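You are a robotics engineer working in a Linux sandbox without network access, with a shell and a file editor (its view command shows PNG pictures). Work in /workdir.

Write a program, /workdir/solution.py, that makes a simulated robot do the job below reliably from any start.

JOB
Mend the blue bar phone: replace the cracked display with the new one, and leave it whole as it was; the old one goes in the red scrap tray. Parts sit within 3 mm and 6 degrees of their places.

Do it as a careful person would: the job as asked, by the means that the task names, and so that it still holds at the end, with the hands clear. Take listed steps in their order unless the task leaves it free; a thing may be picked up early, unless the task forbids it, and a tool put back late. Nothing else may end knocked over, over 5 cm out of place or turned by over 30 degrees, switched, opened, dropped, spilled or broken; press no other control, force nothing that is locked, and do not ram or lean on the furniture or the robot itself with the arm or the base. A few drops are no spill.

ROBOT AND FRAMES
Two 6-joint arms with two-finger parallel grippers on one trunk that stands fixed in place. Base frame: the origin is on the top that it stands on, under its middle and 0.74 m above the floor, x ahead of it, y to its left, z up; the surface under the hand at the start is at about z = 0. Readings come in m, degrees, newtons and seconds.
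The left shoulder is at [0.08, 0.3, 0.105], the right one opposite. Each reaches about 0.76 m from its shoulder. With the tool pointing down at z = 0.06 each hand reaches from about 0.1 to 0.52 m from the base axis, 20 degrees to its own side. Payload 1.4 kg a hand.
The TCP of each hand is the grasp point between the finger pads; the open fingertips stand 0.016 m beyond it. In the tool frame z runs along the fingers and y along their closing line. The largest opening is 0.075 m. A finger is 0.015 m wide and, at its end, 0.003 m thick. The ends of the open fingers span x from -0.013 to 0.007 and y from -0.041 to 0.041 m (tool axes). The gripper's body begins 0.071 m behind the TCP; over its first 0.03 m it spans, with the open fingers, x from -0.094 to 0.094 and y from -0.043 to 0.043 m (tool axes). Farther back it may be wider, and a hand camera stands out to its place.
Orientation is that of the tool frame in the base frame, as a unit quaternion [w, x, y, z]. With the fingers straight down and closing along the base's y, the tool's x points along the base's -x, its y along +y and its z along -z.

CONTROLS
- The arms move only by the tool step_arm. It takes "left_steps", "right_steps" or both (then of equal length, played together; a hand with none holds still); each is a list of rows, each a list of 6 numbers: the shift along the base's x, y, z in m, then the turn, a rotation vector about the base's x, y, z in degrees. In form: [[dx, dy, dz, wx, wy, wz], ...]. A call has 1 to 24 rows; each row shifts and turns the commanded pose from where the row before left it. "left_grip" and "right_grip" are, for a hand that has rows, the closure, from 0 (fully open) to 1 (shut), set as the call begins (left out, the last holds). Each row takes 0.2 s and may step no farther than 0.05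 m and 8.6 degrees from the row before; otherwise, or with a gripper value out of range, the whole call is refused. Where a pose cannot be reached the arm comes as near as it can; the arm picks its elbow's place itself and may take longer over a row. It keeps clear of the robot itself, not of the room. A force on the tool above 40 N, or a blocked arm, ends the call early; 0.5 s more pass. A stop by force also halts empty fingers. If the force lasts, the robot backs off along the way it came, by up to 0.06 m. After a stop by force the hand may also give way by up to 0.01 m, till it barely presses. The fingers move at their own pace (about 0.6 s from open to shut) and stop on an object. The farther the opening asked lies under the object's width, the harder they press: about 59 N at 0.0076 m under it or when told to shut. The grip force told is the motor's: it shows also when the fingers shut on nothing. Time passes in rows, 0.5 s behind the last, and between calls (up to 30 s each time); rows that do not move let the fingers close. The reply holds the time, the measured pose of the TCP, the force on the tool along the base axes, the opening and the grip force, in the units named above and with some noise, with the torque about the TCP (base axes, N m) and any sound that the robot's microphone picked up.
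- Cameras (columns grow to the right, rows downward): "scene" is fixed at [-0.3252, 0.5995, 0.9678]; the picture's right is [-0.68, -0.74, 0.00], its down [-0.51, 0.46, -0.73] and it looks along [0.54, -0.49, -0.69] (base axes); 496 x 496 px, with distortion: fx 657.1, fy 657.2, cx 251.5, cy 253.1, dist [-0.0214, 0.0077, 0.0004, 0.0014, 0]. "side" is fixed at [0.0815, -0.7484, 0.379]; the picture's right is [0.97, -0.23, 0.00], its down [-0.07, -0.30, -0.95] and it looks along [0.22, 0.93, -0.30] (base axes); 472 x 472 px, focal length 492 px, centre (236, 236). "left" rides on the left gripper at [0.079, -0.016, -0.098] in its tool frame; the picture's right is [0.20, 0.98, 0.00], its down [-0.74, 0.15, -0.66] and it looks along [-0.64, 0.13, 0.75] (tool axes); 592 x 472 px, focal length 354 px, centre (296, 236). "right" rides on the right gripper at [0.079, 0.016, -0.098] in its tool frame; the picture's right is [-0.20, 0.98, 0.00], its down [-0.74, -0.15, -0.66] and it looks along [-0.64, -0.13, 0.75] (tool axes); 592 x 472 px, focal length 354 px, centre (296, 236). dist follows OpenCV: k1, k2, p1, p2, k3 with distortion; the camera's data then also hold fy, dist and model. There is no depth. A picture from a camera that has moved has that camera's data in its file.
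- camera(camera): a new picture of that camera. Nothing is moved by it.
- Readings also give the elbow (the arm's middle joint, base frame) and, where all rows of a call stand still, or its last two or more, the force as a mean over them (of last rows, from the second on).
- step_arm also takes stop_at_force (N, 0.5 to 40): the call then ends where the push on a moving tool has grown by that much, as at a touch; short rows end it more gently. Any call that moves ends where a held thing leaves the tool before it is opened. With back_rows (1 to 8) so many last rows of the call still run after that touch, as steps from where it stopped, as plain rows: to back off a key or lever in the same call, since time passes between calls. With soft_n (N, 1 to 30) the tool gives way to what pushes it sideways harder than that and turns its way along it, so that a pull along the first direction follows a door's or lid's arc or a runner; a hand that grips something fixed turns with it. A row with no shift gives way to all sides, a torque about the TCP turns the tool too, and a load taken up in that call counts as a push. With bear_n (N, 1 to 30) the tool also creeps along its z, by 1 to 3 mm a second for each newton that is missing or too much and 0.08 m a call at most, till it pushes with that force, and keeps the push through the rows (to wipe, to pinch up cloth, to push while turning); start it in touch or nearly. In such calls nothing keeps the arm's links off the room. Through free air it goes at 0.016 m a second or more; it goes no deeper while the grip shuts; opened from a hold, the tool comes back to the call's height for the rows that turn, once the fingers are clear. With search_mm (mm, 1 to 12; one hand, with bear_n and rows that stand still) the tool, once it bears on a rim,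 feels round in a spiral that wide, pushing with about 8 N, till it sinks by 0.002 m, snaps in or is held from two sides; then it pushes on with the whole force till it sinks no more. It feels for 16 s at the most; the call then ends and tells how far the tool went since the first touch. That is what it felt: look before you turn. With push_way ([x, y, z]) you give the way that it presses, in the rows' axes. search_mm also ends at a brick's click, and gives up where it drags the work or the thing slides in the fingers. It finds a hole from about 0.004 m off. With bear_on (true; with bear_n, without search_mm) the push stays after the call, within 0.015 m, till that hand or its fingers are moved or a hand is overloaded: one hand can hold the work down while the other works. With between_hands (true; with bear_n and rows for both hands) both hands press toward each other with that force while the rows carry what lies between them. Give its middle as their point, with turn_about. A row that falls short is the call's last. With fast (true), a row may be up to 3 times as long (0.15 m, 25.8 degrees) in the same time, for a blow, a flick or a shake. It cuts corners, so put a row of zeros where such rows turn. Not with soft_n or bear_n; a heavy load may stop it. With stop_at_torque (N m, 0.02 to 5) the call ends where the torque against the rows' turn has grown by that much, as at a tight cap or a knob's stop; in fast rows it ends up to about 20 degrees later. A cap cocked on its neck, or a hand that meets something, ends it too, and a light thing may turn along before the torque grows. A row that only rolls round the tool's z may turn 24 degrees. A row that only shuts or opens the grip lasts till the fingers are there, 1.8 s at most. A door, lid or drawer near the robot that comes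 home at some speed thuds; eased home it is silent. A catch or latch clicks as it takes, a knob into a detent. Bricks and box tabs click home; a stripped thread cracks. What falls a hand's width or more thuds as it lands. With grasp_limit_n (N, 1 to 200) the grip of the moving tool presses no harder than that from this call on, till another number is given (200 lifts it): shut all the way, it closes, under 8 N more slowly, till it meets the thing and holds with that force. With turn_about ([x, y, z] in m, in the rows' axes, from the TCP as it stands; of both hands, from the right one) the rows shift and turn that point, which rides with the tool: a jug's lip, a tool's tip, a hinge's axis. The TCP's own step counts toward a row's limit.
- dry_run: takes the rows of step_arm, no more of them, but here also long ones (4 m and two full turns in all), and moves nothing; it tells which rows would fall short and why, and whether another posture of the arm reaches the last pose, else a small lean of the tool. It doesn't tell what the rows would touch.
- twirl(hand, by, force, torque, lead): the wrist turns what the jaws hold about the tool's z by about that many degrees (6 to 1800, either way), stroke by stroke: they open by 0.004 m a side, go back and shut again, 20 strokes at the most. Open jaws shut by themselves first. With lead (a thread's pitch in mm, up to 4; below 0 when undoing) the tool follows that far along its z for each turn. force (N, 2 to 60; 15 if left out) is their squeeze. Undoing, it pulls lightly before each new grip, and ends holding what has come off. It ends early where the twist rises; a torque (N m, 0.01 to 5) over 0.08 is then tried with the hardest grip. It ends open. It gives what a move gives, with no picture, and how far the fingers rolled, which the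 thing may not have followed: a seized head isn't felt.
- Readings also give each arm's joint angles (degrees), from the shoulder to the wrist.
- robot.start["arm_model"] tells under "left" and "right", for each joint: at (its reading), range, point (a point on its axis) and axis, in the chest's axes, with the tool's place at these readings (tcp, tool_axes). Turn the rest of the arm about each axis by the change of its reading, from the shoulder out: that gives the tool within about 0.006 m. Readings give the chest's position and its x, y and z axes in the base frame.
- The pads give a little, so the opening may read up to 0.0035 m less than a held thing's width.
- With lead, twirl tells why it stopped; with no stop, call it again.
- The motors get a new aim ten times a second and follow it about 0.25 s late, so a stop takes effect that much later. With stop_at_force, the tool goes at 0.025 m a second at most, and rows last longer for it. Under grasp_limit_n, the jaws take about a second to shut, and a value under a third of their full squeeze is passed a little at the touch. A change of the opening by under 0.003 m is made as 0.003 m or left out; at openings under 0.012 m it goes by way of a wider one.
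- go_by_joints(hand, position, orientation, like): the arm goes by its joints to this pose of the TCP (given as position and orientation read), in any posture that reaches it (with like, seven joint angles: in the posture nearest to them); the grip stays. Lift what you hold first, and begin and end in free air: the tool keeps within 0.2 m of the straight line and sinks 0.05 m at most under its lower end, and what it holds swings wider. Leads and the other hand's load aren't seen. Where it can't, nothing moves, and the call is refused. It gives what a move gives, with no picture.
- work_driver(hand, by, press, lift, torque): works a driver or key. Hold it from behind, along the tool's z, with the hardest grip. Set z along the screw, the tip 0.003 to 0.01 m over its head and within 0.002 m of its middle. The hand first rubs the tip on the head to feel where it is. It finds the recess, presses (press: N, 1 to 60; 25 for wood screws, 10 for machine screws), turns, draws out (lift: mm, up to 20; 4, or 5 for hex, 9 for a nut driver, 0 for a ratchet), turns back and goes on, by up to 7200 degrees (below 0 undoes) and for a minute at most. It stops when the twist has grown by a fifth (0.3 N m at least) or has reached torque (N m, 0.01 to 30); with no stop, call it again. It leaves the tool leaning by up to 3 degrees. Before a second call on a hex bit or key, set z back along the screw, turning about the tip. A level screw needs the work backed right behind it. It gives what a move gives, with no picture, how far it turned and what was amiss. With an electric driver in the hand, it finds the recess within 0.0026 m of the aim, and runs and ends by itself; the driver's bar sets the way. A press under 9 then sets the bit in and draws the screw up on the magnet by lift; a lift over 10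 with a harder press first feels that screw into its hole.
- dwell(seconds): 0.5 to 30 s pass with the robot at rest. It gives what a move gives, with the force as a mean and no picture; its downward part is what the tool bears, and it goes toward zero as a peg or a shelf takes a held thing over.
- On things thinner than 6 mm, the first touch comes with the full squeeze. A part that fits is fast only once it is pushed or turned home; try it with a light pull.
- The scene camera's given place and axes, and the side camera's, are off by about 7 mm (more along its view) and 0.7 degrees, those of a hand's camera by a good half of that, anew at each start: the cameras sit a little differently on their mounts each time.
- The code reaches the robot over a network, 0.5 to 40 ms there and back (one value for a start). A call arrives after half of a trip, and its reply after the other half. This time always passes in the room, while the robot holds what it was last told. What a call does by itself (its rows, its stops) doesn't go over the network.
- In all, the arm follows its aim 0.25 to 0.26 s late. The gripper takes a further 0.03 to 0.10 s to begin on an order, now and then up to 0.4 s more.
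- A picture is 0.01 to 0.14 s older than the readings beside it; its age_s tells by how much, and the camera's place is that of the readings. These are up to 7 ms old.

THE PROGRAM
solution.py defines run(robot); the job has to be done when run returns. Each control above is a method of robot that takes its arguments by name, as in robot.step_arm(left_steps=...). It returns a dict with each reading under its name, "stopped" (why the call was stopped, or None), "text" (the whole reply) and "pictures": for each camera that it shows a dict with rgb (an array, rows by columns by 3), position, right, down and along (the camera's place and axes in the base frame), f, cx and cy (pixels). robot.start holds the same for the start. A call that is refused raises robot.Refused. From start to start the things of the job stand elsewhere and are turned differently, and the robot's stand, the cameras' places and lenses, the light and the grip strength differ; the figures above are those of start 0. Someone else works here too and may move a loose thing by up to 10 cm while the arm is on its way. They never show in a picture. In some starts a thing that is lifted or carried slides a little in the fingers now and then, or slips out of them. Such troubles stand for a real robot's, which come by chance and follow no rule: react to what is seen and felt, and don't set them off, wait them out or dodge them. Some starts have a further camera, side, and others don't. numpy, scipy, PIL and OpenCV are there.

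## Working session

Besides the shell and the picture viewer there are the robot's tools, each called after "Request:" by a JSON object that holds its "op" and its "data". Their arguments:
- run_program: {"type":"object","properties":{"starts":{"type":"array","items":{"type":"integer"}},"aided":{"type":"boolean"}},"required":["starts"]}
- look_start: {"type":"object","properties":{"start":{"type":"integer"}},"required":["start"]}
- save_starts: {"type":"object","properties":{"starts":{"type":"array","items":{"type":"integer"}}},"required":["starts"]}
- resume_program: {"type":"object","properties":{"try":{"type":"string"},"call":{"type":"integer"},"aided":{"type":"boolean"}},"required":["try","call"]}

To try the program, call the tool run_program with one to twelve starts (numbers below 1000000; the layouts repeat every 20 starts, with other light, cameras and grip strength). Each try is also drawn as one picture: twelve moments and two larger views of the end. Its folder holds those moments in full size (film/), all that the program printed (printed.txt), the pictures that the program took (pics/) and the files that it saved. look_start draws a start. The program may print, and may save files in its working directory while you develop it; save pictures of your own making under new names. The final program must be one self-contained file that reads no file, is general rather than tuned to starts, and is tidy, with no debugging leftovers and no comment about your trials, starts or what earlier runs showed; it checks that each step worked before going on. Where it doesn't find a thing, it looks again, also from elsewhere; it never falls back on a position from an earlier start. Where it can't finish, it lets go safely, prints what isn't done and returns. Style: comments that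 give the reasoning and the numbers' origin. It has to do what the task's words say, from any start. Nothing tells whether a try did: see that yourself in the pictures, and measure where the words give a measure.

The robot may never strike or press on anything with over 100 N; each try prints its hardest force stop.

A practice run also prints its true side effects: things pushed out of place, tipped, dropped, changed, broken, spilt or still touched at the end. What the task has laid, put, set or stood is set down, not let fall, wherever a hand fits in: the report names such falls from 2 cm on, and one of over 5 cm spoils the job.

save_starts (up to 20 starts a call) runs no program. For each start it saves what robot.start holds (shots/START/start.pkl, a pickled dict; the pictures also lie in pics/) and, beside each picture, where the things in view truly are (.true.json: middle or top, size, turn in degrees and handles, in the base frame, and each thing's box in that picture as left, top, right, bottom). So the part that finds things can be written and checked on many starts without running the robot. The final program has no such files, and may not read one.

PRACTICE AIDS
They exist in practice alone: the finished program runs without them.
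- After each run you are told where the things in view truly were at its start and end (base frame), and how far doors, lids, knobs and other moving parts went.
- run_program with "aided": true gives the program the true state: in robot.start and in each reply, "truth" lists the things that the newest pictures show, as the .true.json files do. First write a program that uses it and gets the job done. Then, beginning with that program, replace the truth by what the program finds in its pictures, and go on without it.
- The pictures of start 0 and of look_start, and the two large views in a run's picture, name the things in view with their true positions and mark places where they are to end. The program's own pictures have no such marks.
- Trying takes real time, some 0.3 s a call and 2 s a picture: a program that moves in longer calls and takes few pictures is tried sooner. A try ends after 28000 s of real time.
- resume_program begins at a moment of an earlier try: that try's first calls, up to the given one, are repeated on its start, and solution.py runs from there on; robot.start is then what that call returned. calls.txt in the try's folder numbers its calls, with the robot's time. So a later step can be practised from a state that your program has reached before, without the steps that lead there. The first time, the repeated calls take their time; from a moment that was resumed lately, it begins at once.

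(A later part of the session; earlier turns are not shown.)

```bash
cd /workdir/dev/src; cat e_bench.py
```

```text
# ---------------------------------------------------------------- where the things are

# How far a thing may be from where it is thought to be: standard deviations along and about its own axes.
FIXED = np.zeros(6)
LEVEL = np.array([12, 12, 0, 0, 0, 10])     # it lies flat
ASKEW = np.array([10, 10, 8, 8, 8, 10])     # it may lie on something
HELD = np.array([2, 2, 2, 3, 3, 3])
SURE, LIKELY = .95, .65                     # shares of a thing's edges that have to be found

# Hand poses (x, y, z, yaw, pitch; mirrored for the right hand) from which the cameras cover all that the arms reach.
# They keep close to the robot, because nothing is known yet of what stands farther out.
TOURS = [[(190, 400, 145, 100, 0), (210, 380, 205, 45, -20), (240, 220, 175, 30, -10), (240, 120, 175, -10, -10),
          (240, 160, 205, -75, -20), (210, 130, 145, -135, 0), (210, 300, 145, -75, -10)],
         [(210, 380, 175, 60, -10), (240, 380, 205, 30, -20), (240, 300, 175, 60, -20), (180, 160, 145, 0, 0),
          (240, 220, 205, -45, -20), (240, 100, 205, -75, -20), (240, 300, 145, -75, -10)]]
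PARKED = (190, 400, 145, 35, 0)
LANE = 215                  # at this x the gripper, which spans 103 mm all round, is clear of trunk and leaflets
ELBOW_ROOM = 195            # nearer to its own foot, a low hand meets the arm with its camera (by dry_run)
CRUISE = 90                 # an empty hand travels with its fingertips well above all that lies on the table
ROBOT = [(disc(0, 0, 104), 0, 88), (disc(0, 0, 44), 88, 999)] + [(disc(60, y, 90), 0, 150) for y in (-300, 300)]
MAP = np.array([250, 50, 0]), 300, 3        # middle, cells and cell size of the map of the table

Sighting = namedtuple('Sighting', 'score seen true freedom picture')


class Thing:
    """Something on the bench. It rides on its base: the table, another thing, or the arm that holds it."""

    def __init__(self, name, model, turns=(0,)):
        self.name, self.model, self.turns = name, model, turns      # turns at which it could be mistaken
        self.base, self.local, self.freedom, self.lost = None, pose(), LEVEL, True

    @property
    def pose(self):
        return self.base.pose @ self.local if self.base else self.local

    @property
    def stack(self):
        """This thing, the one that it rides on, and so on."""
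        return [self] + getattr(self.base, 'stack', [])

    def put(self, base, T, freedom):
        self.base, self.local, self.freedom, self.lost = base, inv(base.pose) @ T, freedom, False


class Part(Thing):
    """A part of the phone.

    home, seat: what it belongs on, and its pose there; hover: from this height over the seat it may meet something;
    fit: how far aside and above the seat its corners may seem to be when it is in; snaps: whether it is pressed home;
    pinch: the point between the fingertips when it is held; force: of that grip.
    """

    def __init__(self, name, model, turns, home, seat, hover, fit, snaps, pinch, force):
        super().__init__(name, model, turns)
        self.home, self.seat, self.hover, self.fit, self.snaps = home, seat, hover, np.array(fit), snaps
        self.pinch, self.force = np.array(pinch, float), force

    @property
    def target(self):
        return self.home.pose @ self.seat

    @property
    def misfit(self):
        """How far aside, and how far above or below, its corners are from their places in the seat."""
        corners = np.array([(x, y, 0) for x in (-.5, .5) for y in (-.5, .5)]) * [*self.model.box[2:4], 0]
        miss = abs(apply(inv(self.target) @ self.pose, corners) - corners)
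        return np.array([miss[:, :2].max(), miss[:, 2].max()])

    def footprint(self, margin):
        """Points that fill its underside and a margin round it."""
        x, y, length, width, radius = self.model.box
        return patch((x, y, length + 2 * margin, width + 2 * margin, radius + margin), 0, 3)

    def width(self, grasp):
        """Its width between the fingers, with the tool at the pose grasp in its own frame."""
        return self.model.box[2 + int(abs(grasp[1, 1]) > .7)]


class Bench:
    """The arms and the things, and how the things are found."""

    def __init__(self, robot):
        self.robot, self.arms = robot, [Arm(robot, 'right'), Arm(robot, 'left')]
        self.out = set(self.arms)                           # the arms that are not parked
        self.table, self.phone, self.tray = Thing('table', None), Thing('phone', HOLDER, (0, 180)), Thing('tray', TRAY)
        self.table.lost = False
        # The fingertips have to stay above the rims of the seats, and above the housing under frame and cover.
        self.old, self.new = (Part(name, model, (0, 90, 180, 270), self.phone, pose(24, 0, 16.3), 2, (.9, 1.8), False,
                                   (0, 0, 3), 22)
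                              for name, model in (('cracked display', CRACKED), ('new display', WHOLE)))
        self.frame = Part('frame', FRAME, (0, 180), self.phone, pose(z=16.3), 6, (2, 3.5), True, (-10, 0, 2.3), 45)
        self.cover = Part('cover', COVER, (0, 180), self.phone, pose(z=16.1), 7, (2, 3.5), True, (0, 0, 4.5), 45)
        self.pieces = [Part(name, model, (0,), self.frame, pose(x, 0, 6.5), 1.5, (.55, 2.5), False, (0, 0, 2), 15)
                       for name, model, x in (('keypad', KEYPAD, -36), ('call key strip', CALL_KEYS, -6),
                                              ('earpiece', EARPIECE, 52.1))]
        self.parts = [self.old, self.new, self.frame, self.cover, *self.pieces]
        self.things = [self.phone, self.tray, *self.parts]
        for part in self.parts:
            if part is not self.new:
                part.put(part.home, part.target, FIXED)
        # Until a picture shows it bare, the table counts as cluttered.
        self.clutter, self.evidence = np.full((2, MAP[1], MAP[1]), 1e-3)

    @property
    def held(self):
        return next((part for part in self.parts if part.base in self.arms), None)

    def others(self, thing):
        """The models and poses of the things whose places are known, but for this one and what rides on it."""
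        return [(other.model, other.pose) for other in self.things
                if thing not in other.stack and not any(below.lost for below in other.stack)]

    def gap(self, points, thing=None):
        """How near these points come, sideways, to the robot and to the things but this one."""
        gaps = []
        for solids, T in [(ROBOT, pose())] + [(model.solids, T) for model, T in self.others(thing)]:
            local = apply(inv(T), points)
            for box, _, top, *holes in solids:
                gap = np.max([outside(box, local)] + [-outside(hole, local) for hole in holes], axis=0)
                gaps.append(gap[local[:, 2] < top].min(initial=99))
        return min(gaps)

    def headroom(self, points, thing):
        """How high these points are above the table and the things but this one."""
        heights = [points[:, 2].min()]
        for model, T in self.others(thing):
            local = apply(inv(T), points)
            heights += [local[outside(box, local) < 0, 2].min(initial=999) - top for box, _, top, *_ in model.solids]
        return min(heights)

    # ------------------------------------------------------------ seeing

    def edges(self, picture, thing, T, doubtful=True):
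        """The edges that the picture should show of a thing at T and of the parts on it, with or without those that
        are not known to be in their seats."""
        parts, screens = [], self.others(thing)
        for rider in (other for other in self.things if thing in other.stack):
            local = inv(thing.pose) @ rider.pose
            screens.append((rider.model, T @ local))
            if doubtful or all(link.freedom is FIXED for link in rider.stack[:rider.stack.index(thing)]):
                parts.append((rider.model, local))
        return picture.in_view(parts, T, screens)

    def sighting(self, picture, thing, guess, freedom, start=None):
        """Fit a thing to a picture from a guess at its pose.

        Where it is seen differs from the guess partly because the thing is elsewhere, and partly because the camera
        is. The difference is shared out between them by their covariances, as in a Kalman filter.
        """
        R, lever = guess[:3, :3].T, guess[:3, 3] - picture.camera[:3, 3]
        J = np.block([[R, R @ np.radians(np.cross(np.eye(3), lever)).T], [0 * R, R]])
        own = np.diag(freedom ** 2)
        spread = own + (freedom is not HELD) * (J * picture.doubt ** 2) @ J.T
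        start = guess if start is None else start
        least = min(len(thing.model.points) / 3.5, 150)     # a glimpse of one side proves nothing
        seen, score = picture.fit(self.edges(picture, thing, start), guess, spread, start, least=least)
        if score > .4:                                      # other edges may be in view from where the fit has got to
            seen, score = picture.fit(self.edges(picture, thing, seen, False), guess, spread, seen, (4, 3, 2, 2), least)
            score *= picture.bears_out(thing.model, seen, self.others(thing))
        step = offset(seen, guess)
        pull = np.linalg.solve(spread, step)
        return Sighting(score - max(0, step @ pull - 6) / 200, seen, guess @ twist(own @ pull), freedom, picture)

    def anywhere(self, picture, thing, middle, radius):
        """Sightings of what looks like a thing, turned any way, within radius of middle. The phone is told by its
        cover. What has fallen is sought at the heights of tray, holder and phone as well."""
        model, rise = (COVER, self.cover.seat[2, 3]) if thing is self.phone else (thing.model, 0)
        for z, freedom in [(0, LEVEL)] + [(z, ASKEW) for z in (5, 13, 21) if thing.freedom is ASKEW]:
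            start = pose(*middle[:2], z + rise, bearing(thing.pose[:3, 0]))
            for T in picture.likely_poses(model.face, model.tint, start, radius, 180 if thing.turns[1:] else 90):
                yield max((self.sighting(picture, thing, at_height(T, z) @ pose(yaw=turn), freedom)
                           for turn in thing.turns), key=lambda sighting: sighting.score)

    def nearby(self, picture, thing, radius):
        """Sightings of a thing: where it should be, then as far off as the hand may err or a held part slide."""
        T, freedom = thing.pose, thing.freedom
        yield self.sighting(picture, thing, T, freedom)
        edges, heights = self.edges(picture, thing, T), (0, -3, 3) if freedom is HELD else (0, -5, 5)
        for guesses in zip(*(picture.likely_poses(edges, thing.model.tint, pose(z=z) @ T, 40, 12) for z in heights)):
            for guess in guesses:
                yield self.sighting(picture, thing, guess, freedom)
        if radius:
            yield from self.anywhere(picture, thing, T[:3, 3], radius)

    def see(self, picture, thing, radius=0):
        """Find a thing in a picture just taken, and correct its pose and the hand's. True if it is there.

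        With a radius it may also have been moved by that much.
        """
        def best_of(sightings, best=None):
            merit = lambda sighting: sighting.score - .05 * (sighting.freedom is ASKEW)
            while not (best and best.score > SURE) and (sighting := next(sightings, None)):
                best = max(best or sighting, sighting, key=merit)
            return best

        first = best_of(self.nearby(picture, thing, radius))
        # A fit can catch on an edge beside the right one; small kicks along and about each axis free it.
        kicks = np.kron([[1], [-1]], np.diag([2, 2, 3, 4, 4, 3]))
        best = best_of((self.sighting(picture, thing, first.true, first.freedom, first.seen @ twist(kick))
                        for kick in kicks), first)
        if best.score < LIKELY:
            return False
        if thing.freedom is not FIXED:
            level = at_height(best.true, thing.pose[2, 3] * (thing.freedom is LEVEL))
            thing.put(thing.base, level if best.freedom is LEVEL else best.true, best.freedom)
        correction, arm = thing.pose @ inv(best.seen), picture.arm
        arm.error, picture.camera = minus(correction @ arm.pose, arm.read), correction @ picture.camera
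        if thing is self.phone or thing is self.frame:      # these are landmarks for what lies on or beside them
            picture.doubt = picture.doubt / 10
        return True

    def note(self, picture):
        """Enter into the map where a picture shows edges on the table; a near view outweighs the far ones."""
        points, pixels, slopes = picture.from_above(*MAP)
        edges = np.clip((norm(slopes, axis=(0, 3)) - .06) / .1, 0, 1)
        weight = picture.shows(pixels) * (300 / norm(points - picture.camera[:3, 3], axis=2)) ** 4 / picture.doubt[0]
        self.clutter += weight * edges
        self.evidence += weight

    # ------------------------------------------------------------ getting about

    def reaches(self, arm, *goals):
        """Whether the robot itself finds that the tool can get to these poses, which lie close together. An arm that
        has yet to be parked does not count as in the way."""
        stops = self.way(arm, at_height(arm.pose, CRUISE), at_height(goals[0], CRUISE))
        stops = [arm.eased(T) for T in stops[::len(stops) // 12 + 1]] + list(goals)
        verdict = self.robot.dry_run(**arm.rows([plus(T, -arm.error) for T in stops])[0])['text']
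        return 'fall short' not in verdict or 'other arm' in verdict and bool(self.out - {arm})

    def travel(self, arm, goal):
        """Go to a tool pose, or with a part in the hand to a place above it, with the other arm parked."""
        for other in self.out - {arm}:
            self.park(other)
        self.out.add(arm)
        self.route(arm, goal)

    def route(self, arm, goal):
        if arm.squeeze > 8 and not self.held:               # a step broke off with the fingers shut, maybe on something
            arm.grip(arm.width + 10)
        for _ in range(3):
            if self.held:
                stops = self.skim(arm, self.held, self.way(arm, arm.pose, goal))
            else:
                stops = self.way(arm, *(at_height(T, max(CRUISE, T[2, 3])) for T in (arm.pose, goal)))
            stops = [arm.eased(T) for T in stops] + [goal] * (not self.held)
            arm.move(*stops)
            if arm.strayed > 6:     # more than friction explains: the robot cuts steps by a little without a word
                arm.command = arm.read.copy()
            if norm(minus(arm.pose, stops[-1])) < 10:
                return
            # It has come up against a limit or against itself; toward the middle of its reach it is free again.
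            arm.move(pose(z=8) @ arm.drawn_in(arm.pose, np.clip(apart(arm.pose, arm.foot) - 280, -25, 25)))
        raise Mishap(f'the {arm.side} arm fell short')

    @staticmethod
    def way(arm, start, goal):
        """Stops from start to goal. What is tall stands at the back of the table, so the hand draws back before it
        goes sideways or turns."""
        def in_lane(T, x):
            x = max(x, arm.foot[0, 3] + np.sqrt(max(0, ELBOW_ROOM ** 2 - (T[1, 3] - arm.foot[1, 3]) ** 2)))
            X = pose(x - T[0, 3]) @ T
            return plus(X, [0, 0, 0, 0, 0, arm.heading(X)[0] - arm.heading(T)[0]])      # with the wrist as it was

        turn = abs(sum(arm.heading(start)) - sum(arm.heading(goal)))
        if apart(start, goal) < 70 and turn < 35:
            return [start, goal]
        far = abs(start[1, 3] - goal[1, 3]) > 130 or turn > 35
        x = LANE if far else max(LANE, min(start[0, 3], goal[0, 3]))
        first, last = in_lane(start, x), in_lane(goal, x)
        return [start, first, *(in_lane(T, x) for T in arm.line(first, last, 50)), goal]

    def skim(self, arm, part, stops):
        """The same way, but just high enough for the part to pass over everything, so that it comes to no harm
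        should it slip. The hand errs by 3 mm where it last took its bearings, and the more the farther it goes."""
        way = stops[:1] + [T for A, B in zip(stops, stops[1:]) for T in arm.line(A, B, 25)]
        points = apply(part.local, part.footprint(20))
        heights = np.array([T[2, 3] - self.headroom(apply(T, points), part) + 6 + apart(T, way[0]) / 35 for T in way])
        along = np.cumsum([0] + [apart(A, B) for A, B in zip(way, way[1:])])
        return [at_height(T, max(heights - abs(along - s))) for T, s in zip(way, along)]       # slopes of 1 in 1

    @staticmethod
    def stance(arm, x, y, z, yaw, pitch):
        return pose(x, arm.sign * y, z, arm.sign * yaw, pitch) @ DOWN

    def park(self, arm):
        self.route(arm, self.stance(arm, *PARKED))
        self.out.discard(arm)

    # ------------------------------------------------------------ searching

    def tour(self, views):
        """Pictures of the whole table, from both hands and from the fixed camera."""
        pictures = []
        for arm in self.arms:
            if arm in self.out:
                self.park(arm)
        for arm in self.arms:
            arm.grip(WIDE)
            arm.error, own = np.zeros(6), []
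            self.out.add(arm)
            for view in views:
                arm.move(self.stance(arm, *view))
                own.append(arm.photo())
            if not arm.calibrated:
                arm.calibrate(own)
            self.park(arm)
            pictures += own
        scene = self.robot.camera(camera='scene')['pictures']['scene']
        return pictures + [Picture(scene, camera_pose(scene))]

    def overviews(self, T, steep=False):
        """Arms and tool poses from which to see a place, from different sides, the easiest first.

        A steep view is near, and has the place at the edge of the picture where the camera looks almost straight down.
        """
        options = []
        backs = (-36,) if steep else (40, 80, 120, 160, 200)
        for arm, yaw, back in itertools.product(self.arms, range(-180, 180, 20), backs):
            view = pose(*T[:2, 3], T[2, 3] + 48 if steep else 135, yaw) @ pose(-back) @ DOWN
            beyond = apply(view, BODY)[:, 0].max() - T[0, 3]            # toward the leaflets
            if (steep or view[0, 3] < max(240, T[0, 3] - 140)) and apart(view, arm.foot) > 150:
                cost = beyond / 40 if steep else abs(back - 110) / 60
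                options.append((cost + arm.strain(view) + .3 * (arm not in self.out), arm, yaw, view))
        used = []
        for _, arm, yaw, view in sorted(options, key=lambda option: option[0]):
            if all(abs(wrap(yaw - other)) > 30 for other in used) and self.gap(apply(view, BODY)) > 20 \
                    and arm.slack(view) > 3 and self.reaches(arm, view):
                used.append(yaw)
                yield arm, view

    def pictures_of(self, T, count, steep=False):
        """Go and take pictures of a place, from up to so many sides."""
        for arm, view in itertools.islice(self.overviews(T, steep), count):
            self.travel(arm, view)
            if arm.width < WIDE - 3:
                arm.grip(WIDE)
            yield arm.photo()

    def spot(self, picture, thing, radius):
        """Like see, but with the hand's bearings taken first from the landmark near by, if there is one."""
        for landmark in (self.phone, self.frame):
            known = landmark.freedom is not ASKEW and not landmark.lost and thing not in landmark.stack
            if known and apart(thing.pose, landmark.pose) < 90 and self.see(picture, landmark):
                break
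        if not self.see(picture, thing, radius):
            return False
        if thing.freedom is ASKEW and self.headroom(apply(at_height(thing.pose, 99), thing.footprint(2)), thing) > 96:
            thing.put(self.table, pose(*thing.pose[:2, 3], 0, bearing(thing.pose[:3, 0])), LEVEL)   # nothing is under it
        return True

    def inspect(self, thing, T, radius, views):
        """Look for a thing near T, from up to so many sides. True if it is found."""
        thing.local = T
        for picture in self.pictures_of(T, views):
            if self.spot(picture, thing, radius):
                self.note(picture)
                return True
        return False

    def identify(self, pictures, thing):
        """Take the place on which the most pictures agree, and make sure by a closer look.

        The leaflet shows the parts as well, but it stands upright, so its pictures seem to lie elsewhere in each view.
        """
        found = []
        for picture in pictures:
            ahead = picture.camera[:3, 3] + 230 * unit(picture.camera[:3, 2] * [1, 1, 0])
            found += self.anywhere(picture, thing, *((ahead, 250) if picture.arm else (MAP[0], 450)))
        found = [sighting for sighting in found if sighting.score > .5]
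        for _ in range(3):
            if not found:
                return
            groups = [[other for other in found if apart(one.true, other.true) < 35] for one in found]
            group = max(groups, key=lambda group: sum((sighting.score - .5) ** 2 for sighting in group))
            found = [sighting for sighting in found if not any(sighting is member for member in group)]
            best = max(group, key=lambda sighting: sighting.score)
            steps = [minus(sighting.true, best.true) for sighting in group]
            thing.put(self.table, plus(best.true, np.mean([s for s in steps if abs(s[5]) < 20], 0)), best.freedom)
            if thing is self.phone:
                thing.freedom = FIXED                       # from now on everything is reckoned from it
            if self.inspect(thing, thing.pose, 0 if thing is self.phone else 45, 2):
                return
            thing.freedom, thing.lost = LEVEL, True

    def search(self, *things):
        """Search the whole table, and if need be again from other places."""
        pictures = []
        for views in TOURS:
            pictures += self.tour(views)
            for thing in things:
                if thing.lost:
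                    self.identify(pictures, thing)
            missing = ([thing.name for thing in things if thing.lost]
                       + [arm.side + ' fingers' for arm in self.arms if not arm.calibrated])
            if not missing:
                return pictures
        raise Failure('could not make out the ' + ' or the '.join(missing))
```

```bash
cd /workdir/dev/src; cat f_job.py
```

```text
# ---------------------------------------------------------------- the job

ROOM = 10                   # the fingers open this much wider than the part


@dataclass(eq=False)
class Hold:
    """A way to hold a part: the tool's pose in the part's frame, and how much room to leave for the hand's error."""
    cost: float
    arm: Arm
    grasp: np.ndarray
    spare: float = 7


@dataclass(eq=False)
class Place:
    """A pose that a part may have, and what it then rests on."""
    cost: float
    support: Thing
    pose: np.ndarray


class Job(Bench):
    """Moves the parts, one step at a time; after each step the next is chosen from where the parts then are."""

    def __init__(self, robot):
        super().__init__(robot)
        self.setbacks = []          # arms and tool poses at which something has gone wrong
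        self.falls = []             # where parts have slipped from the fingers

    # ------------------------------------------------------------ planning

    def bare_places(self, part, yaws):
        """Places on the table where a part can be laid, the best first."""
        middle, cells, cell = MAP
        points = grid(middle, cells, cell)
        taken = self.clutter / self.evidence
        for box, T in [(solid[0], pose()) for solid in ROBOT] + [(model.box, T) for model, T in self.others(part)]:
            taken[outside(box, apply(inv(T), points)) < 3] = 100
        # No farther out than the phone, where the arms reach well and the leaflets are not in the way.
        way = points - self.phone.pose[:3, 3]
        detour = norm(way, axis=2) / 150 + np.maximum(190 - points[..., 0], 0) / 40 + 100 * (way[..., 0] > 12)
        places = []
        for yaw in yaws:
            around = outside(part.model.box, apply(pose(yaw=-yaw), grid(np.zeros(3), 61, cell))) < 14   # for fingers
            cost = cv2.filter2D(taken, -1, around / around.sum()) * 30 + detour
            best = (cost == cv2.erode(cost, np.ones((13, 13)))) & (cost < 12)
            turn = abs(wrap(yaw - bearing(part.pose[:3, 0])))
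            places += [Place(c + turn / 90, self.table, pose(*p, yaw)) for c, p in zip(cost[best], points[best])]
        return sorted(places, key=lambda place: place.cost)[:150]

    def goals(self, part, destination):
        """The places that the part may have at its destination."""
        if destination is part.home:
            return [Place(0, destination, part.target)]
        if destination is self.table:
            return self.bare_places(part, bearing(part.pose[:3, 0]) + np.arange(0, 360, 30))
        inside = (pose(x, y, 4, yaw) for x in (0, -12, 12, -22, 22) for y in (0, -10, 10) for yaw in range(0, 360, 30))
        return [Place(abs(T[0, 3]) / 20 + abs(T[1, 3]) / 10, destination, destination.pose @ T) for T in inside
                if outside(BIN_IN, apply(T, part.footprint(0))).max() < -3]     # on the tray's floor, 4 mm thick

    def holds(self, part):
        """The ways to hold a part. Leaning the tool adds reach. What lies askew may have room for the fingers only
        higher up or toward one end."""
        holds, end = [], part.model.box[2] / 5
        shifts = [(0, 0)] + [(x, z) for x in (0, -end, end) for z in (0, 1.2)][1:] * (part.freedom is ASKEW)
        for arm, turn, lean, (x, z) in itertools.product(self.arms, range(0, 360, 90), (0, -10, 10, -20, 20), shifts):
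            corner = 5 * np.sin(np.radians(abs(lean)))      # the fingertip is 10 mm wide, so a corner dips
            grasp = pose(x, 0, z + corner) @ pose(*part.pinch, turn, lean) @ DOWN @ pose(z=-TIP)
            if part.width(grasp) + ROOM < WIDE and not (x and turn % 180):
                holds.append(Hold((lean / 10) ** 2 + abs(x) / end + z, arm, grasp))
        return holds

    def toll(self, hold, place):
        """The cost of having a part at this place with this hold; infinite if that is plainly out of reach."""
        arm, tool = hold.arm, place.pose @ hold.grasp
        if abs(arm.heading(tool)[1]) > 135 or not 120 < apart(tool, arm.foot) < 550:
            return np.inf
        setbacks = sum(arm is other and apart(tool, X) < 15 and norm(minus(tool, X)) < 15 for other, X in self.setbacks)
        return hold.cost / 2 + place.cost + arm.strain(tool) + 2 * setbacks

    def possible(self, part, hold, place):
        """Whether fingers and gripper have room there, and the arm reaches it."""
        arm, tool, spare = hold.arm, place.pose @ hold.grasp, hold.spare
        tips = apply(tool, np.concatenate(arm.fingers(FINGER_SOLID, part.width(hold.grasp) + ROOM)))
        return (tips[:, 2].min() > 0 and self.gap(tips, part) > spare / 2
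                and self.gap(apply(tool, BODY), part) > spare
                and min(arm.slack(tool), arm.slack(pose(z=30) @ tool)) > 1 + spare / 2
                and self.reaches(arm, *(pose(*shift) @ tool for shift in spare * np.r_[np.eye(2), -np.eye(2)])))

    def plan(self, part, destination):
        """How to hold a part and where to take it: to its destination, or if no hold serves well at both ends, to
        a place on the table where it can be taken afresh, by either hand."""
        toll, possible = functools.cache(self.toll), functools.cache(functools.partial(self.possible, part))

        def cheapest(routes):
            """Those routes, lists of (hold, place), that can be taken, by their cost. Checks are made when needed."""
            priced = sorted(((sum(toll(*stop) for stop in route), route) for route in routes), key=lambda r: r[0])
            return ((cost, route) for cost, route in priced if cost < np.inf and all(possible(*s) for s in route))

        holds, goals, here = self.holds(part), self.goals(part, destination), Place(0, part.base, part.pose)
        if part is self.held:
            legs = lambda place, hold=Hold(0, part.base, inv(part.local), 0): [[(hold, place)]]
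        else:
            legs = lambda place: [[(hold, here), (hold, place)] for hold in holds]
        best = list(itertools.islice(cheapest(leg for goal in goals for leg in legs(goal)), 1))
        if destination is not self.table and not (best and best[0][0] < 6):
            ends = [route[0] for hold in holds for _, route in itertools.islice(cheapest([(hold, g)] for g in goals), 1)]
            ends = sorted(ends, key=lambda end: toll(*end))[:8]
            stops = [Place(1 + place.cost / 4, self.table, place.pose) for place in self.goals(part, self.table)]
            best += itertools.islice(cheapest(leg + [(end[0], stop), end]
                                              for stop in stops for leg in legs(stop) for end in ends), 1)
        if not best:
            raise Failure(f'the hands cannot bring the {part.name} to the {destination.name}')
        return next(stop for stop in min(best, key=lambda option: option[0])[1] if stop[1] is not here)

    # ------------------------------------------------------------ handling

    def lookout(self, arm, tool):
        """Above and short of a tool pose, from where the camera sees the place whole."""
        return arm.eased(arm.drawn_in(tool, np.clip(apart(tool, arm.foot) - 170, 0, 30)) @ pose(z=-55))

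    def lose(self, thing):
        thing.put(self.table, thing.pose, thing.freedom)
        thing.lost = True

    def must(self, seen, thing):
        if not seen:
            if thing.freedom is LEVEL or thing.freedom is ASKEW:
                self.lose(thing)
            raise Mishap(f'the {thing.name} is not where it was')

    def must_see(self, picture, *things):
        for thing in things:
            self.must(self.see(picture, thing), thing)

    def shake(self, T):
        """Something has fallen or jammed at T, so what lies open and loose in its seat near by has to be checked."""
        for part in self.parts:
            lid = self.cover if part in self.pieces else self.frame
            if part.base is part.home and not part.snaps and lid.base is not self.phone and apart(part.pose, T) < 130:
                part.freedom = ASKEW

    def pick(self, arm, part, grasp):
        """Steer the fingers round a part, grip it and draw it up."""
        def look(radius=0):
            sought = part.base if part.freedom is FIXED else part
            self.must(self.spot(arm.photo(), sought, radius * (sought is part)), sought)

        planned, width = part.pose, part.width(grasp)
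        self.travel(arm, self.lookout(arm, planned @ grasp))
        arm.grip(width + ROOM + 4)
        look(130)
        if norm(minus(part.pose, planned)) > 25:
            raise Mishap(f'the {part.name} has moved')
        arm.move(part.pose @ pose(z=part.model.top + 6) @ grasp, pace=12)
        arm.grip(width + ROOM)
        look()
        arm.move(part.pose @ pose(z=1) @ grasp, pace=6)
        for _ in range(3):
            arm.settle(part.pose @ grasp, 1.1, .45)
            arm.relax()
            look()
            miss = abs(offset(arm.pose, part.pose @ grasp)) / [2, 1.5, .7, 2, 2, 2]
            if miss.max() < 1:
                break
        if miss.max() > 3:
            raise Mishap(f'the fingers cannot get round the {part.name}')
        arm.grip(0, part.force)
        if abs(arm.width - width + .6) > 1.8:               # the pads give a little
            part.pinch[2] += .5 if arm.width > width else -.5       # they met the rim, or passed over the part
            arm.grip(width + ROOM)
            raise Mishap(f'the fingers missed the {part.name}')
        arm.load, start = arm.width, arm.read
        part.put(arm, part.pose, HELD)
        # A part that is snapped in lets go at 7 to 15 N, and the arm gives about 1.5 mm for each newton.
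        arm.lift(11, 4)
        while minus(arm.read, start)[2] < 6:
            if arm.lag < -50:
                self.release(arm, part)
                raise Mishap(f'the {part.name} does not come off')
            arm.lift(5, 3)
        self.must_see(arm.photo(), part)

    def release(self, arm, part):
        """Let go without a jolt, and draw back for a look."""
        arm.move(pose(z=-1) @ arm.pose, pace=4)
        part.put(self.table, part.pose, ASKEW)
        arm.grip(arm.width + 9)
        arm.lift(part.model.top + 10, 6)
        arm.move(self.lookout(arm, pose(z=-part.model.top - 10) @ arm.pose))
        return arm.photo()

    def lay(self, arm, part, support, goal):
        """Set a part down on the table or in the tray."""
        place = inv(support.pose) @ goal
        self.travel(arm, goal @ inv(part.local))
        picture = arm.photo()
        self.see(picture, part)
        if support is self.tray:
            self.must(self.see(picture, support, 130), support)
            if apart(support.pose @ place, goal) > 25 or abs(minus(support.pose @ place, goal)[5]) > 15:
                raise Mishap('the tray has moved')
            goal = support.pose @ place
        arm.move(pose(z=6) @ goal @ inv(part.local), pace=6)
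        arm.touch_down(goal @ inv(part.local), 2)
        if part.pose[2, 3] > goal[2, 3] + 10:
            raise Mishap(f'something is in the way of the {part.name}')
        picture = self.release(arm, part)
        if support is self.tray:
            self.must_see(picture, support)
        part.put(self.table, pose(*part.pose[:2, 3], goal[2, 3], bearing(part.pose[:3, 0])), LEVEL)
        self.must_see(picture, part)

    def insert(self, arm, part):
        """Put a part into its seat. Most have half a millimetre of play and nothing that guides them in, and friction
        bends each descent. So the part is set down lightly, and lifted and aimed afresh until it is seen to be in."""
        self.travel(arm, part.target @ inv(part.local))
        self.must_see(arm.photo(), part.home, part)
        height = part.hover + 4
        arm.move(pose(z=height) @ part.target @ inv(part.local), pace=6)
        self.must_see(arm.photo(), part.home, part)
        for aside in (0, 0, 0, -.4, .4, 0, -.7, .7, -1, 1):
            tool, arm.sounds = part.target @ pose(y=aside) @ inv(part.local), ''
            arm.settle(pose(z=height) @ tool, .6, 1.5)
            arm.touch_down(tool, 1.3)
            self.must_see(arm.photo(), part.home, part)
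            if (part.misfit < part.fit).all():
                break
            arm.move(pose(z=height + 1) @ tool, pace=6)
        else:
            raise Mishap(f'the {part.name} does not go in')
        while part.snaps and 'snap' not in arm.sounds:
            if arm.force[2] > 33 or arm.lag > 55:
                arm.relax()
                self.shake(part.pose)
                raise Mishap(f'the {part.name} does not snap in')
            arm.lift(-4, 2)
        picture = self.release(arm, part)
        part.put(part.home, part.pose, ASKEW)
        if part.snaps:
            self.judge(picture, part)

    def judge(self, picture, part):
        """Decide whether a part sits in its seat or lies loose. False if the picture does not show."""
        if not (self.see(picture, part.home) and self.see(picture, part)):
            return False
        if (part.misfit < part.fit + [.25, 1]).all():       # it may have slid against the rim, and depth is unsure
            part.put(part.home, part.target, FIXED)
        else:
            part.put(self.table, part.pose, ASKEW)
        return True

    def check(self, part):
        """Judge a part from above; from the side, lying on the rim could not be told from lying a little aside."""
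        self.must(any(self.judge(picture, part) for picture in self.pictures_of(part.pose, 3, steep=True)), part)

    # ------------------------------------------------------------ the order of things

    def to_do(self):
        """The parts that are not yet where they next belong, each with that place."""
        def pending(*steps):
            return [(part, place) for part, place in steps
                    if part.base is not place or part.lost or part.freedom is ASKEW]

        def urgency(piece):         # first those that have yet to be looked at, then those whose seats are free
            return piece.base is self.frame or piece.lost, self.headroom(apply(piece.target, piece.footprint(0)), piece)

        if not self.old.lost and self.old.base is self.table:
            inside = apply(inv(self.tray.pose), self.old.pose[:3, 3])
            if outside(BIN_IN, inside) < -17 and inside[2] < 9:
                self.old.put(self.tray, self.old.pose, FIXED)
        displays = pending((self.old, self.tray), (self.new, self.phone))
        pieces = pending(*((piece, self.frame) for piece in sorted(self.pieces, key=urgency, reverse=True)))
        opening = pending((self.cover, self.table)) if displays or pieces else []
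        if displays or pieces and self.frame.base is not self.phone:
            opening += pending((self.frame, self.table))
        return opening + pieces + displays + pending((self.frame, self.phone), (self.cover, self.phone))

    def find(self, thing):
        """Look where it was last, then where something has fallen, then everywhere."""
        places = [thing.pose] + [T for T in self.falls[::-1] if 50 < apart(T, thing.pose) < 200][:1]
        if not any(self.inspect(thing, T, 140, 3) for T in places):
            self.search(thing)

    def advance(self, part, destination):
        """One step toward having the part at its destination: find it, check it, pick it up, or put it down."""
        held = self.held
        if held and held.base.emptied:                      # it has slipped out, and lies somewhere below
            held.base.load = 0
            held.put(self.table, at_height(held.pose, 0), ASKEW)
            self.falls.append(held.pose)
            self.shake(held.pose)
            return self.lose(held)
        if held and (held is not part or destination.lost):
            part, destination = held, self.table
        for thing in (part, destination):
            if thing.lost:
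                return self.find(thing)
        if part.base is part.home and part.freedom is ASKEW:
            return self.check(part)
        hold, place = self.plan(part, destination)
        arm, tool = hold.arm, (place.pose if held else part.pose) @ hold.grasp
        try:
            if not held:
                self.pick(arm, part, hold.grasp)
            elif place.support is part.home:
                self.insert(arm, part)
            else:
                self.lay(arm, part, place.support, place.pose)
        except Mishap:
            if not arm.emptied:                             # a slip is chance; anything else may happen again
                self.setbacks.append((arm, tool))
            raise

    def mend(self):
        for picture in self.search(self.phone, self.new, self.tray):
            self.note(picture)
        for _ in range(90):                                 # thirteen steps do it if nothing goes wrong
            steps = self.to_do()
            if not steps:
                return
            try:
                self.advance(*steps[0])
            except Mishap as mishap:
                print('again:', mishap)
        raise Failure('too many steps went wrong')

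    def set_down(self, anywhere):
        """Lay what is still held on a bare place, or anywhere: straight down from where it is."""
        if self.held and anywhere:
            self.held.base.touch_down(at_height(self.held.base.pose, TIP), 3)
            self.release(self.held.base, self.held)
        elif self.held:
            self.advance(self.held, self.table)

    def withdraw(self):
        """Empty the hands and park them, as far as that can be done."""
        for step, argument in [(self.set_down, False), (self.set_down, True)] + [(self.park, arm) for arm in self.out]:
            try:
                step(argument)
            except (Failure, Mishap, self.robot.Refused) as trouble:
                print('while withdrawing:', trouble)


def run(robot):
    job = Job(robot)
    try:
        job.mend()
        print('done')
    except (Failure, Mishap, robot.Refused) as trouble:
        print('stopped:', trouble)
        print('not done:', ', '.join(f'{part.name} to {place.name}' for part, place in job.to_do()))
    finally:
        job.withdraw()
```

```bash
cd /workdir/dev/src; cat z_debug.py; cat ../build.sh ../ed.py ../lib.py ../show.py
```

```text
# ---- debug layer (never part of the final file)
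import pickle, time, traceback
np.set_printoptions(suppress=True, linewidth=200, precision=1)
_L = open('log.txt', 'w'); _P = open('pics.pkl', 'wb'); _S = dict(n=0, calls=0, truth={}, clock=0, job=None, fits=[])
def log(*a): print('%4d %5.0f' % (_S['calls'], _S['clock']), *a, file=_L, flush=True)
def v(x, d=1): return '[' + ' '.join('%.*f' % (d, a) for a in x) + ']'
def tp(T): return '(%.0f %.0f %.1f y%.0f t%.1f)' % (*T[:3, 3], wrap(bearing(T[:3, 1]) - 90), np.degrees(np.arccos(min(1, abs(T[2, 2])))))
_NAMES = {'phone': 'rear housing', 'tray': 'red scrap tray', 'cover': 'blue front cover', 'frame': 'steel inner frame', 'keypad': 'number keypad'}
_DROP = {'frame': (1,), 'new display': (1,), 'cover': (2,)}

def _tr(thing):
    t = _S['truth'].get(_NAMES.get(thing.name, thing.name))
    return '' if not t else 'true(%.0f %.0f %.0f y%.0f t%.0f)' % (t['centre'][0] * 1e3, t['centre'][1] * 1e3, t['foot_top_z'][0] * 1e3, wrap(t['yaw'] + 90), t['tilt'])
class _Robot:
    def __init__(s, r): s.r = r; s.start = r.start; s.Refused = r.Refused
    def __getattr__(s, k):
        def f(**kw):
            _S['calls'] += 1
            if k == 'step_arm' and _S.get('drop') is not None:
                key = [a for a in kw if a.endswith('_steps')][0]; side = key[:-6]; rows = kw[key]; n = int(_S['drop']); _S['drop'] -= len(rows)
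                if n < len(rows):
                    _S['drop'] = None; log('   INJECT drop at row', n, 'of', len(rows))
                    r = s.r.step_arm(**{key: rows[:n] or [[0] * 6]})
                    s.r.step_arm(**{key: (rows[n:] + [[0] * 6] * 2)[:2], side + '_grip': max(0, 1 - (r[side + '_grip_width'] * 1000 + 5) / 75)})
                    r = dict(s.r.step_arm(**{key: [[0, 0, .02, 0, 0, 0]]})); r = dict(s.r.step_arm(**{key: [[0] * 6] * 5, side + '_grip': 1})); r['stopped'] = 'injected: the held thing left the tool'; _S['calls'] += 3
                    return r
            r = getattr(s.r, k)(**kw); _S['clock'] = r.get('clock', _S['clock'])
            for t in r.get('truth') or []:
                if 'centre' in t: _S['truth'][t['name']] = t
            odd = [l[:160] for l in r['text'].splitlines() if l.startswith('heard') or 'short by' in l]
            if odd or r.get('stopped'): log('   !!', r.get('stopped'), odd[:2])
            if k == 'camera': _S['n'] += 1; _S['data'] = r['pictures'][kw['camera']]
            return r
        return f
def _state():
    return {t.name: (t.pose, getattr(t.base, 'name', getattr(t.base, 'side', None)), t.freedom, t.lost) for t in _S['job'].things}
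_pi = Picture.__init__
def _init(s, data, camera, arm=None):
    _pi(s, data, camera, arm); s.n = _S['n']
    if data is _S.get('data'):
        d = dict(n=s.n, pic=dict(data, rgb=cv2.imencode('.png', data['rgb'])[1]), state=_state(), truth=dict(_S['truth']), side='scene')
        if arm: d.update(side=arm.side, read=arm.read.copy(), error=arm.error.copy(), mount=arm.mount.copy(), width=arm.width)
        pickle.dump(d, _P); _P.flush()
Picture.__init__ = _init
_sg = Bench.sighting
def _sighting(s, *a):
    r = _sg(s, *a); _S['fits'].append(r); return r
Bench.sighting = _sighting
_see = Bench.see
def _seen(s, picture, thing, *a, **k):
    _S['fits'] = []; e = picture.arm.error.copy(); ok = _see(s, picture, thing, *a, **k); F = _S['fits']
    b = max(F, key=lambda f: f.score); alt = max([f.score for f in F if norm(minus(f.seen, b.seen)) > 3] + [0])
    log('   #%d see %s %s %.2f/%.2f/%d' % (picture.n, thing.name[:7], 'ok' if ok else 'NO', b.score, alt, len(F)),
        *(('in hand', v(offset(thing.local, DOWN))) if thing.freedom is HELD else (tp(thing.pose), 'derr', v(picture.arm.error - e), _tr(thing))))
    return ok
Bench.see = _seen
def _wrap(cls, name, after=None):
    f = getattr(cls, name); static = isinstance(cls.__dict__[name], staticmethod)
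    def d(x): return tp(x) if isinstance(x, np.ndarray) and x.shape == (4, 4) else getattr(x, 'name', getattr(x, 'side', '%.1f' % x if isinstance(x, (int, float)) else ''))
    def g(*a, **k):
        if not after: log(name, *map(d, a))
        r = f(*a, **k)
        if after: log('  ', name, after(r, *a))
        return r
    setattr(cls, name, staticmethod(g) if static else g)
for _n in ('pick', 'lay', 'insert'): _wrap(Job, _n)
for _n in ('inspect', 'tour', 'identify', 'park'): _wrap(Bench, _n)
_wrap(Job, 'plan', lambda r, *a: '%s grasp%s -> %s %s' % (r[0].arm.side, tp(r[0].grasp), r[1].support.name, tp(r[1].pose)))
_wrap(Job, 'judge', lambda r, j, p, part: '%s %s %s' % (part.name, part.base.name, _rel(part)))
_wrap(Job, 'check')
_wrap(Bench, 'route', lambda r, j, arm, T: 'strayed %.1f %s' % (arm.strayed, v(minus(arm.read, arm.command))))
_wrap(Bench, 'reaches', lambda r, j, arm, T, *a: '%s %s %s' % (r, arm.side, tp(T)))
def _rel(part):
    a, b = (_S['truth'].get(_NAMES.get(t.name, t.name)) for t in (part, part.home))
    if not (a and b): return ''
    A, B = (pose(*np.multiply(t['centre'], 1e3), t['yaw'] + 90) for t in (a, b))
    return 'TRUE rel %s tilt %s z %s' % (v((offset(A, B) - np.r_[part.seat[:2, 3], 0, 0, 0, 0])[[0, 1, 5]]), a['tilt'], a['foot_top_z'])
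_mf = Part.misfit.fget
def _misfit(s):
    r = _mf(s); log('   misfit', s.name[:7], v(r, 2), v(offset(s.pose, s.target), 2), _rel(s)); return r
Part.misfit = property(_misfit)
_sk = Bench.skim
def _skim(s, arm, part, stops):
    r = _sk(s, arm, part, stops); c = _S.setdefault('carries', {}); c[part.name] = c.get(part.name, 0) + 1
    log('   skim', v([(T @ part.local)[2, 3] for T in r], 0))
    if c[part.name] in _DROP.get(part.name, ()): _S['drop'] = 1 + _S['rng'].uniform(0, 1) * len(r)
    return r
Bench.skim = _skim
_wrap(Arm, 'touch_down', lambda r, arm, T, *a: 'lag %.1f f %s miss %s' % (arm.lag, v(arm.force), v(minus(arm.pose, T))))
_wrap(Arm, 'grip', lambda r, arm, *a: '%s -> %.1f at %s' % (v(a), arm.width, tp(arm.pose)))
_wrap(Arm, 'settle', lambda r, arm, T, *a: v(minus(arm.pose, T)))
_wrap(Arm, 'nudge', lambda r, arm, T, *a: v(minus(arm.pose, T)) + ' cmd ' + v(minus(arm.command, arm.read)))
_wrap(Arm, 'relax', lambda r, arm: tp(arm.pose))
_wrap(Arm, 'calibrate', lambda r, arm, *a: '%s %s' % (arm.calibrated, v(arm.mount[:3, 3])))
_ji = Job.__init__
def _jinit(s, robot): _ji(s, robot); _S['job'] = s; _S['rng'] = np.random.default_rng(int(robot.start['pictures']['left']['rgb'].sum()))
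Job.__init__ = _jinit
_mi = Mishap.__init__
def _minit(s, *a): _mi(s, *a); log('MISHAP', *a)
Mishap.__init__ = _minit
_run = run
_print = print; _said = []
def print(*a, **k):
    if 'file' in k or a[0] != 'again:': return _print(*a, **k)
    m = str(a[1])[:70]
    if m not in _said: _said.append(m); _print('again:', m)
def run(robot):
    t = time.time()
    try: _run(_Robot(robot))
    except Exception: log(traceback.format_exc()); print(traceback.format_exc()[-600:])
    print('calls %d pics %d clock %.0f cpu %.0f real %.0f' % (_S['calls'], _S['n'], _S['clock'], time.process_time(), time.time() - t))
    j = _S['job']; np.save('map.npy', j.clutter / j.evidence); _L.close(); _P.close()
#!/bin/sh
cd /workdir/dev/src
cat a_geom.py b_models.py c_vision.py d_arm.py e_bench.py f_job.py > /workdir/solution.py
[ "$1" = debug ] && cat z_debug.py >> /workdir/solution.py
python3 -m py_compile /workdir/solution.py && wc -l /workdir/solution.py
def sub(f,*pairs):
    p='/workdir/dev/src/'+f; s=open(p).read()
    for a,b in zip(pairs[::2],pairs[1::2]):
        assert s.count(a)==1,(s.count(a),a); s=s.replace(a,b)
    open(p,'w').write(s)
def span(f,a,b,new):
    p='/workdir/dev/src/'+f; s=open(p).read(); i=s.index(a); k=s.index(b,i) if b else len(s)
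    open(p,'w').write(s[:i]+new+s[k:])
import pickle,glob,sys,os,time
from PIL import Image
for f in('a_geom','b_models','c_vision','d_arm','e_bench','f_job'): exec(open(f'/workdir/dev/src/{f}.py').read())
np.set_printoptions(suppress=True,linewidth=200,precision=1)
I=np.eye(4)
class FR:
    start=pickle.load(open('/workdir/shots/0/start.pkl','rb'))
    def camera(s,camera): return dict(pictures={camera:s.pic})
def load(run):
    D={}
    with open(glob.glob(f'/workdir/runs/{run}/pics.pkl')[0],'rb') as f:
        while True:
            try: d=pickle.load(f)
            except EOFError: return D
            D[d['n']]=d
def restore(d):
    """job and picture as they were when picture d was taken"""
    r=FR(); r.pic=dict(d['pic'],rgb=cv2.imdecode(d['pic']['rgb'],1)); j=Job(r)
    B={t.name:t for t in j.things+[j.table]}; B.update({a.side:a for a in j.arms})
    if d['side']!='scene':
        a=B[d['side']]; a.read,a.error,a.mount,a.width=d['read'],d['error'],d['mount'],d['width']; p=a.photo()
    else: p=Picture(r.pic,camera_pose(r.pic))
    for t in j.things:
        if t.name not in d['state']: continue
        T,b,f,lost=d['state'][t.name]
        if b: t.put(B[b],T,next(F for F in(FIXED,LEVEL,ASKEW,HELD) if F[2]==0 and f[2]==0 and (F[0]==0)==(f[0]==0) or (F==f).all()))
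        t.lost=lost
    return j,p,B
def edges_of(j,p,t,T):
    return j.edges(p,t,T,False)
def draw(p,sets,s=3,box=None,pad=25):
    uvs=[p.project(apply(T,e[:,:3])) for e,T in sets]
    if box is None: A=np.concatenate(uvs); box=np.r_[np.maximum(A.min(0)-pad,0),A.max(0)+pad].astype(int)
    l,t,r,b=box
    im=cv2.resize(p.rgb[t:b,l:r].clip(0,255).astype(np.uint8),None,fx=s,fy=s,interpolation=cv2.INTER_CUBIC)
    for (e,T),uv in zip(sets,uvs):
        if not len(e): continue
        f,a,w=p.trace(e,T,2); m=((uv-f)*a).sum(1)
        for (u,v),ok in zip(uv,(w>0)&(abs(m)<1)): cv2.circle(im,(int((u-l+.5)*s),int((v-t+.5)*s)),1,(0,255,0) if ok else (255,0,255),-1)
    return im
def mont(ims,cols,f='/tmp/m.png',size=None,labels=None):
    if size: ims=[cv2.resize(i,None,fx=size/max(i.shape),fy=size/max(i.shape),interpolation=cv2.INTER_AREA) for i in ims]
    h=max(i.shape[0] for i in ims); w=max(i.shape[1] for i in ims); M=np.zeros((h*((len(ims)+cols-1)//cols),w*cols,3),np.uint8)
    for k,i in enumerate(ims):
        M[k//cols*h:k//cols*h+i.shape[0],k%cols*w:k%cols*w+i.shape[1]]=i
        if labels: cv2.putText(M,str(labels[k]),(k%cols*w+3,k//cols*h+14),0,.5,(255,255,0))
    Image.fromarray(M).save(f)
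def replay(d,name,radius=0):
    j,p,B=restore(d); t=B[name]; F=[]; sg=j.sighting
    j.sighting=lambda *a:(F.append(sg(*a)),F[-1])[1]
    cam=p.camera.copy(); ok=j.see(p,t,radius); b=max(F,key=lambda f:f.score)
    X=p.camera@inv(cam)@b.seen
    return j,p,t,X,ok,b.score
# show.py cols size run:n:thing[:radius] ...   (size 0: whole picture)
exec(open('/workdir/dev/lib.py').read())
ims=[];L=[];C={}; size=int(sys.argv[2])
for a in sys.argv[3:]:
    run,n,*rest=a.split(':'); run=run.replace('s','_start'); D=C.setdefault(run,None) or load(run); C[run]=D
    if not rest: ims.append(cv2.imdecode(D[int(n)]['pic']['rgb'],1)); L.append(a); continue
    name={'old':'cracked display','new':'new display','strip':'call key strip'}.get(rest[0],rest[0])
    j,p,t,X,ok,sc=replay(D[int(n)],name,int(rest[1]) if rest[1:] else 0); e=edges_of(j,p,t,X)
    ims.append(draw(p,[(e,X)],3) if size>0 else draw(p,[(e,X)],1,(0,0,592,472))); L.append('%s %.2f n%d'%(a,sc,len(e)))
mont(ims,int(sys.argv[1]),size=abs(size) or None,labels=L)
```

```bash
cd /workdir/runs; ls | tr '\n' ' '; echo; grep -H "!! " */log.txt | grep -i "left the\|slip\|thud" | cut -c1-230
```

```text
002_start0 003_start0 004_start0 005_start0 006_start0 007_start0 008_start0 009_start0 009_start3 010_start0 011_start0 012_start0 013_start0 014_start0 015_start5 016_start0 016_start1 016_start11 016_start15 016_start16 016_start17 016_start18 016_start2 016_start3 016_start4 016_start7 016_start8 017_start0 017_start1 018_start1 018_start13 018_start15 018_start16 018_start17 018_start2 018_start3 018_start4 018_start5 018_start7 019_start0 020_start21 020_start26 020_start27 020_start28 020_start29 020_start33 021_start10 021_start11 021_start27 021_start33 022_start0 023_start13 023_start28 023_start29 023_start33 024_start0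 025_start12 025_start13 025_start14 025_start28 026_start18 026_start19 026_start22 026_start23 
018_start13/log.txt:  74   160    !! stopped in row 7 (right hand): the held thing left the tool; the commanded pose is now the measured one []
020_start28/log.txt: 140   260    !! stopped in row 6 (right hand): the held thing left the tool; the commanded pose is now the measured one []
020_start28/log.txt: 272   455    !! stopped in row 10 (right hand): the held thing left the tool; the commanded pose is now the measured one []
020_start28/log.txt: 371   664    !! None ['heard: thud, thud, thud, thud']
020_start29/log.txt: 281   491    !! stopped in row 15 (right hand): the held thing left the tool; the commanded pose is now the measured one []
025_start13/log.txt: 242   266    !! stopped in row 24 (left hand): the held thing left the tool; the commanded pose is now the measured one []
025_start28/log.txt: 316   387    !! stopped in row 17 (right hand): the held thing left the tool; the commanded pose is now the measured one []
026_start19/log.txt: 939   963    !! stopped in row 1 (right hand): the held thing left the tool; the commanded pose is now the measured one []
026_start19/log.txt:1024  1060    !! stopped in row 1 (left hand): the held thing left the tool; the commanded pose is now the measured one []
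026_start19/log.txt:1418  1480    !! stopped in row 15 (right hand): the held thing left the tool; the commanded pose is now the measured one []
```

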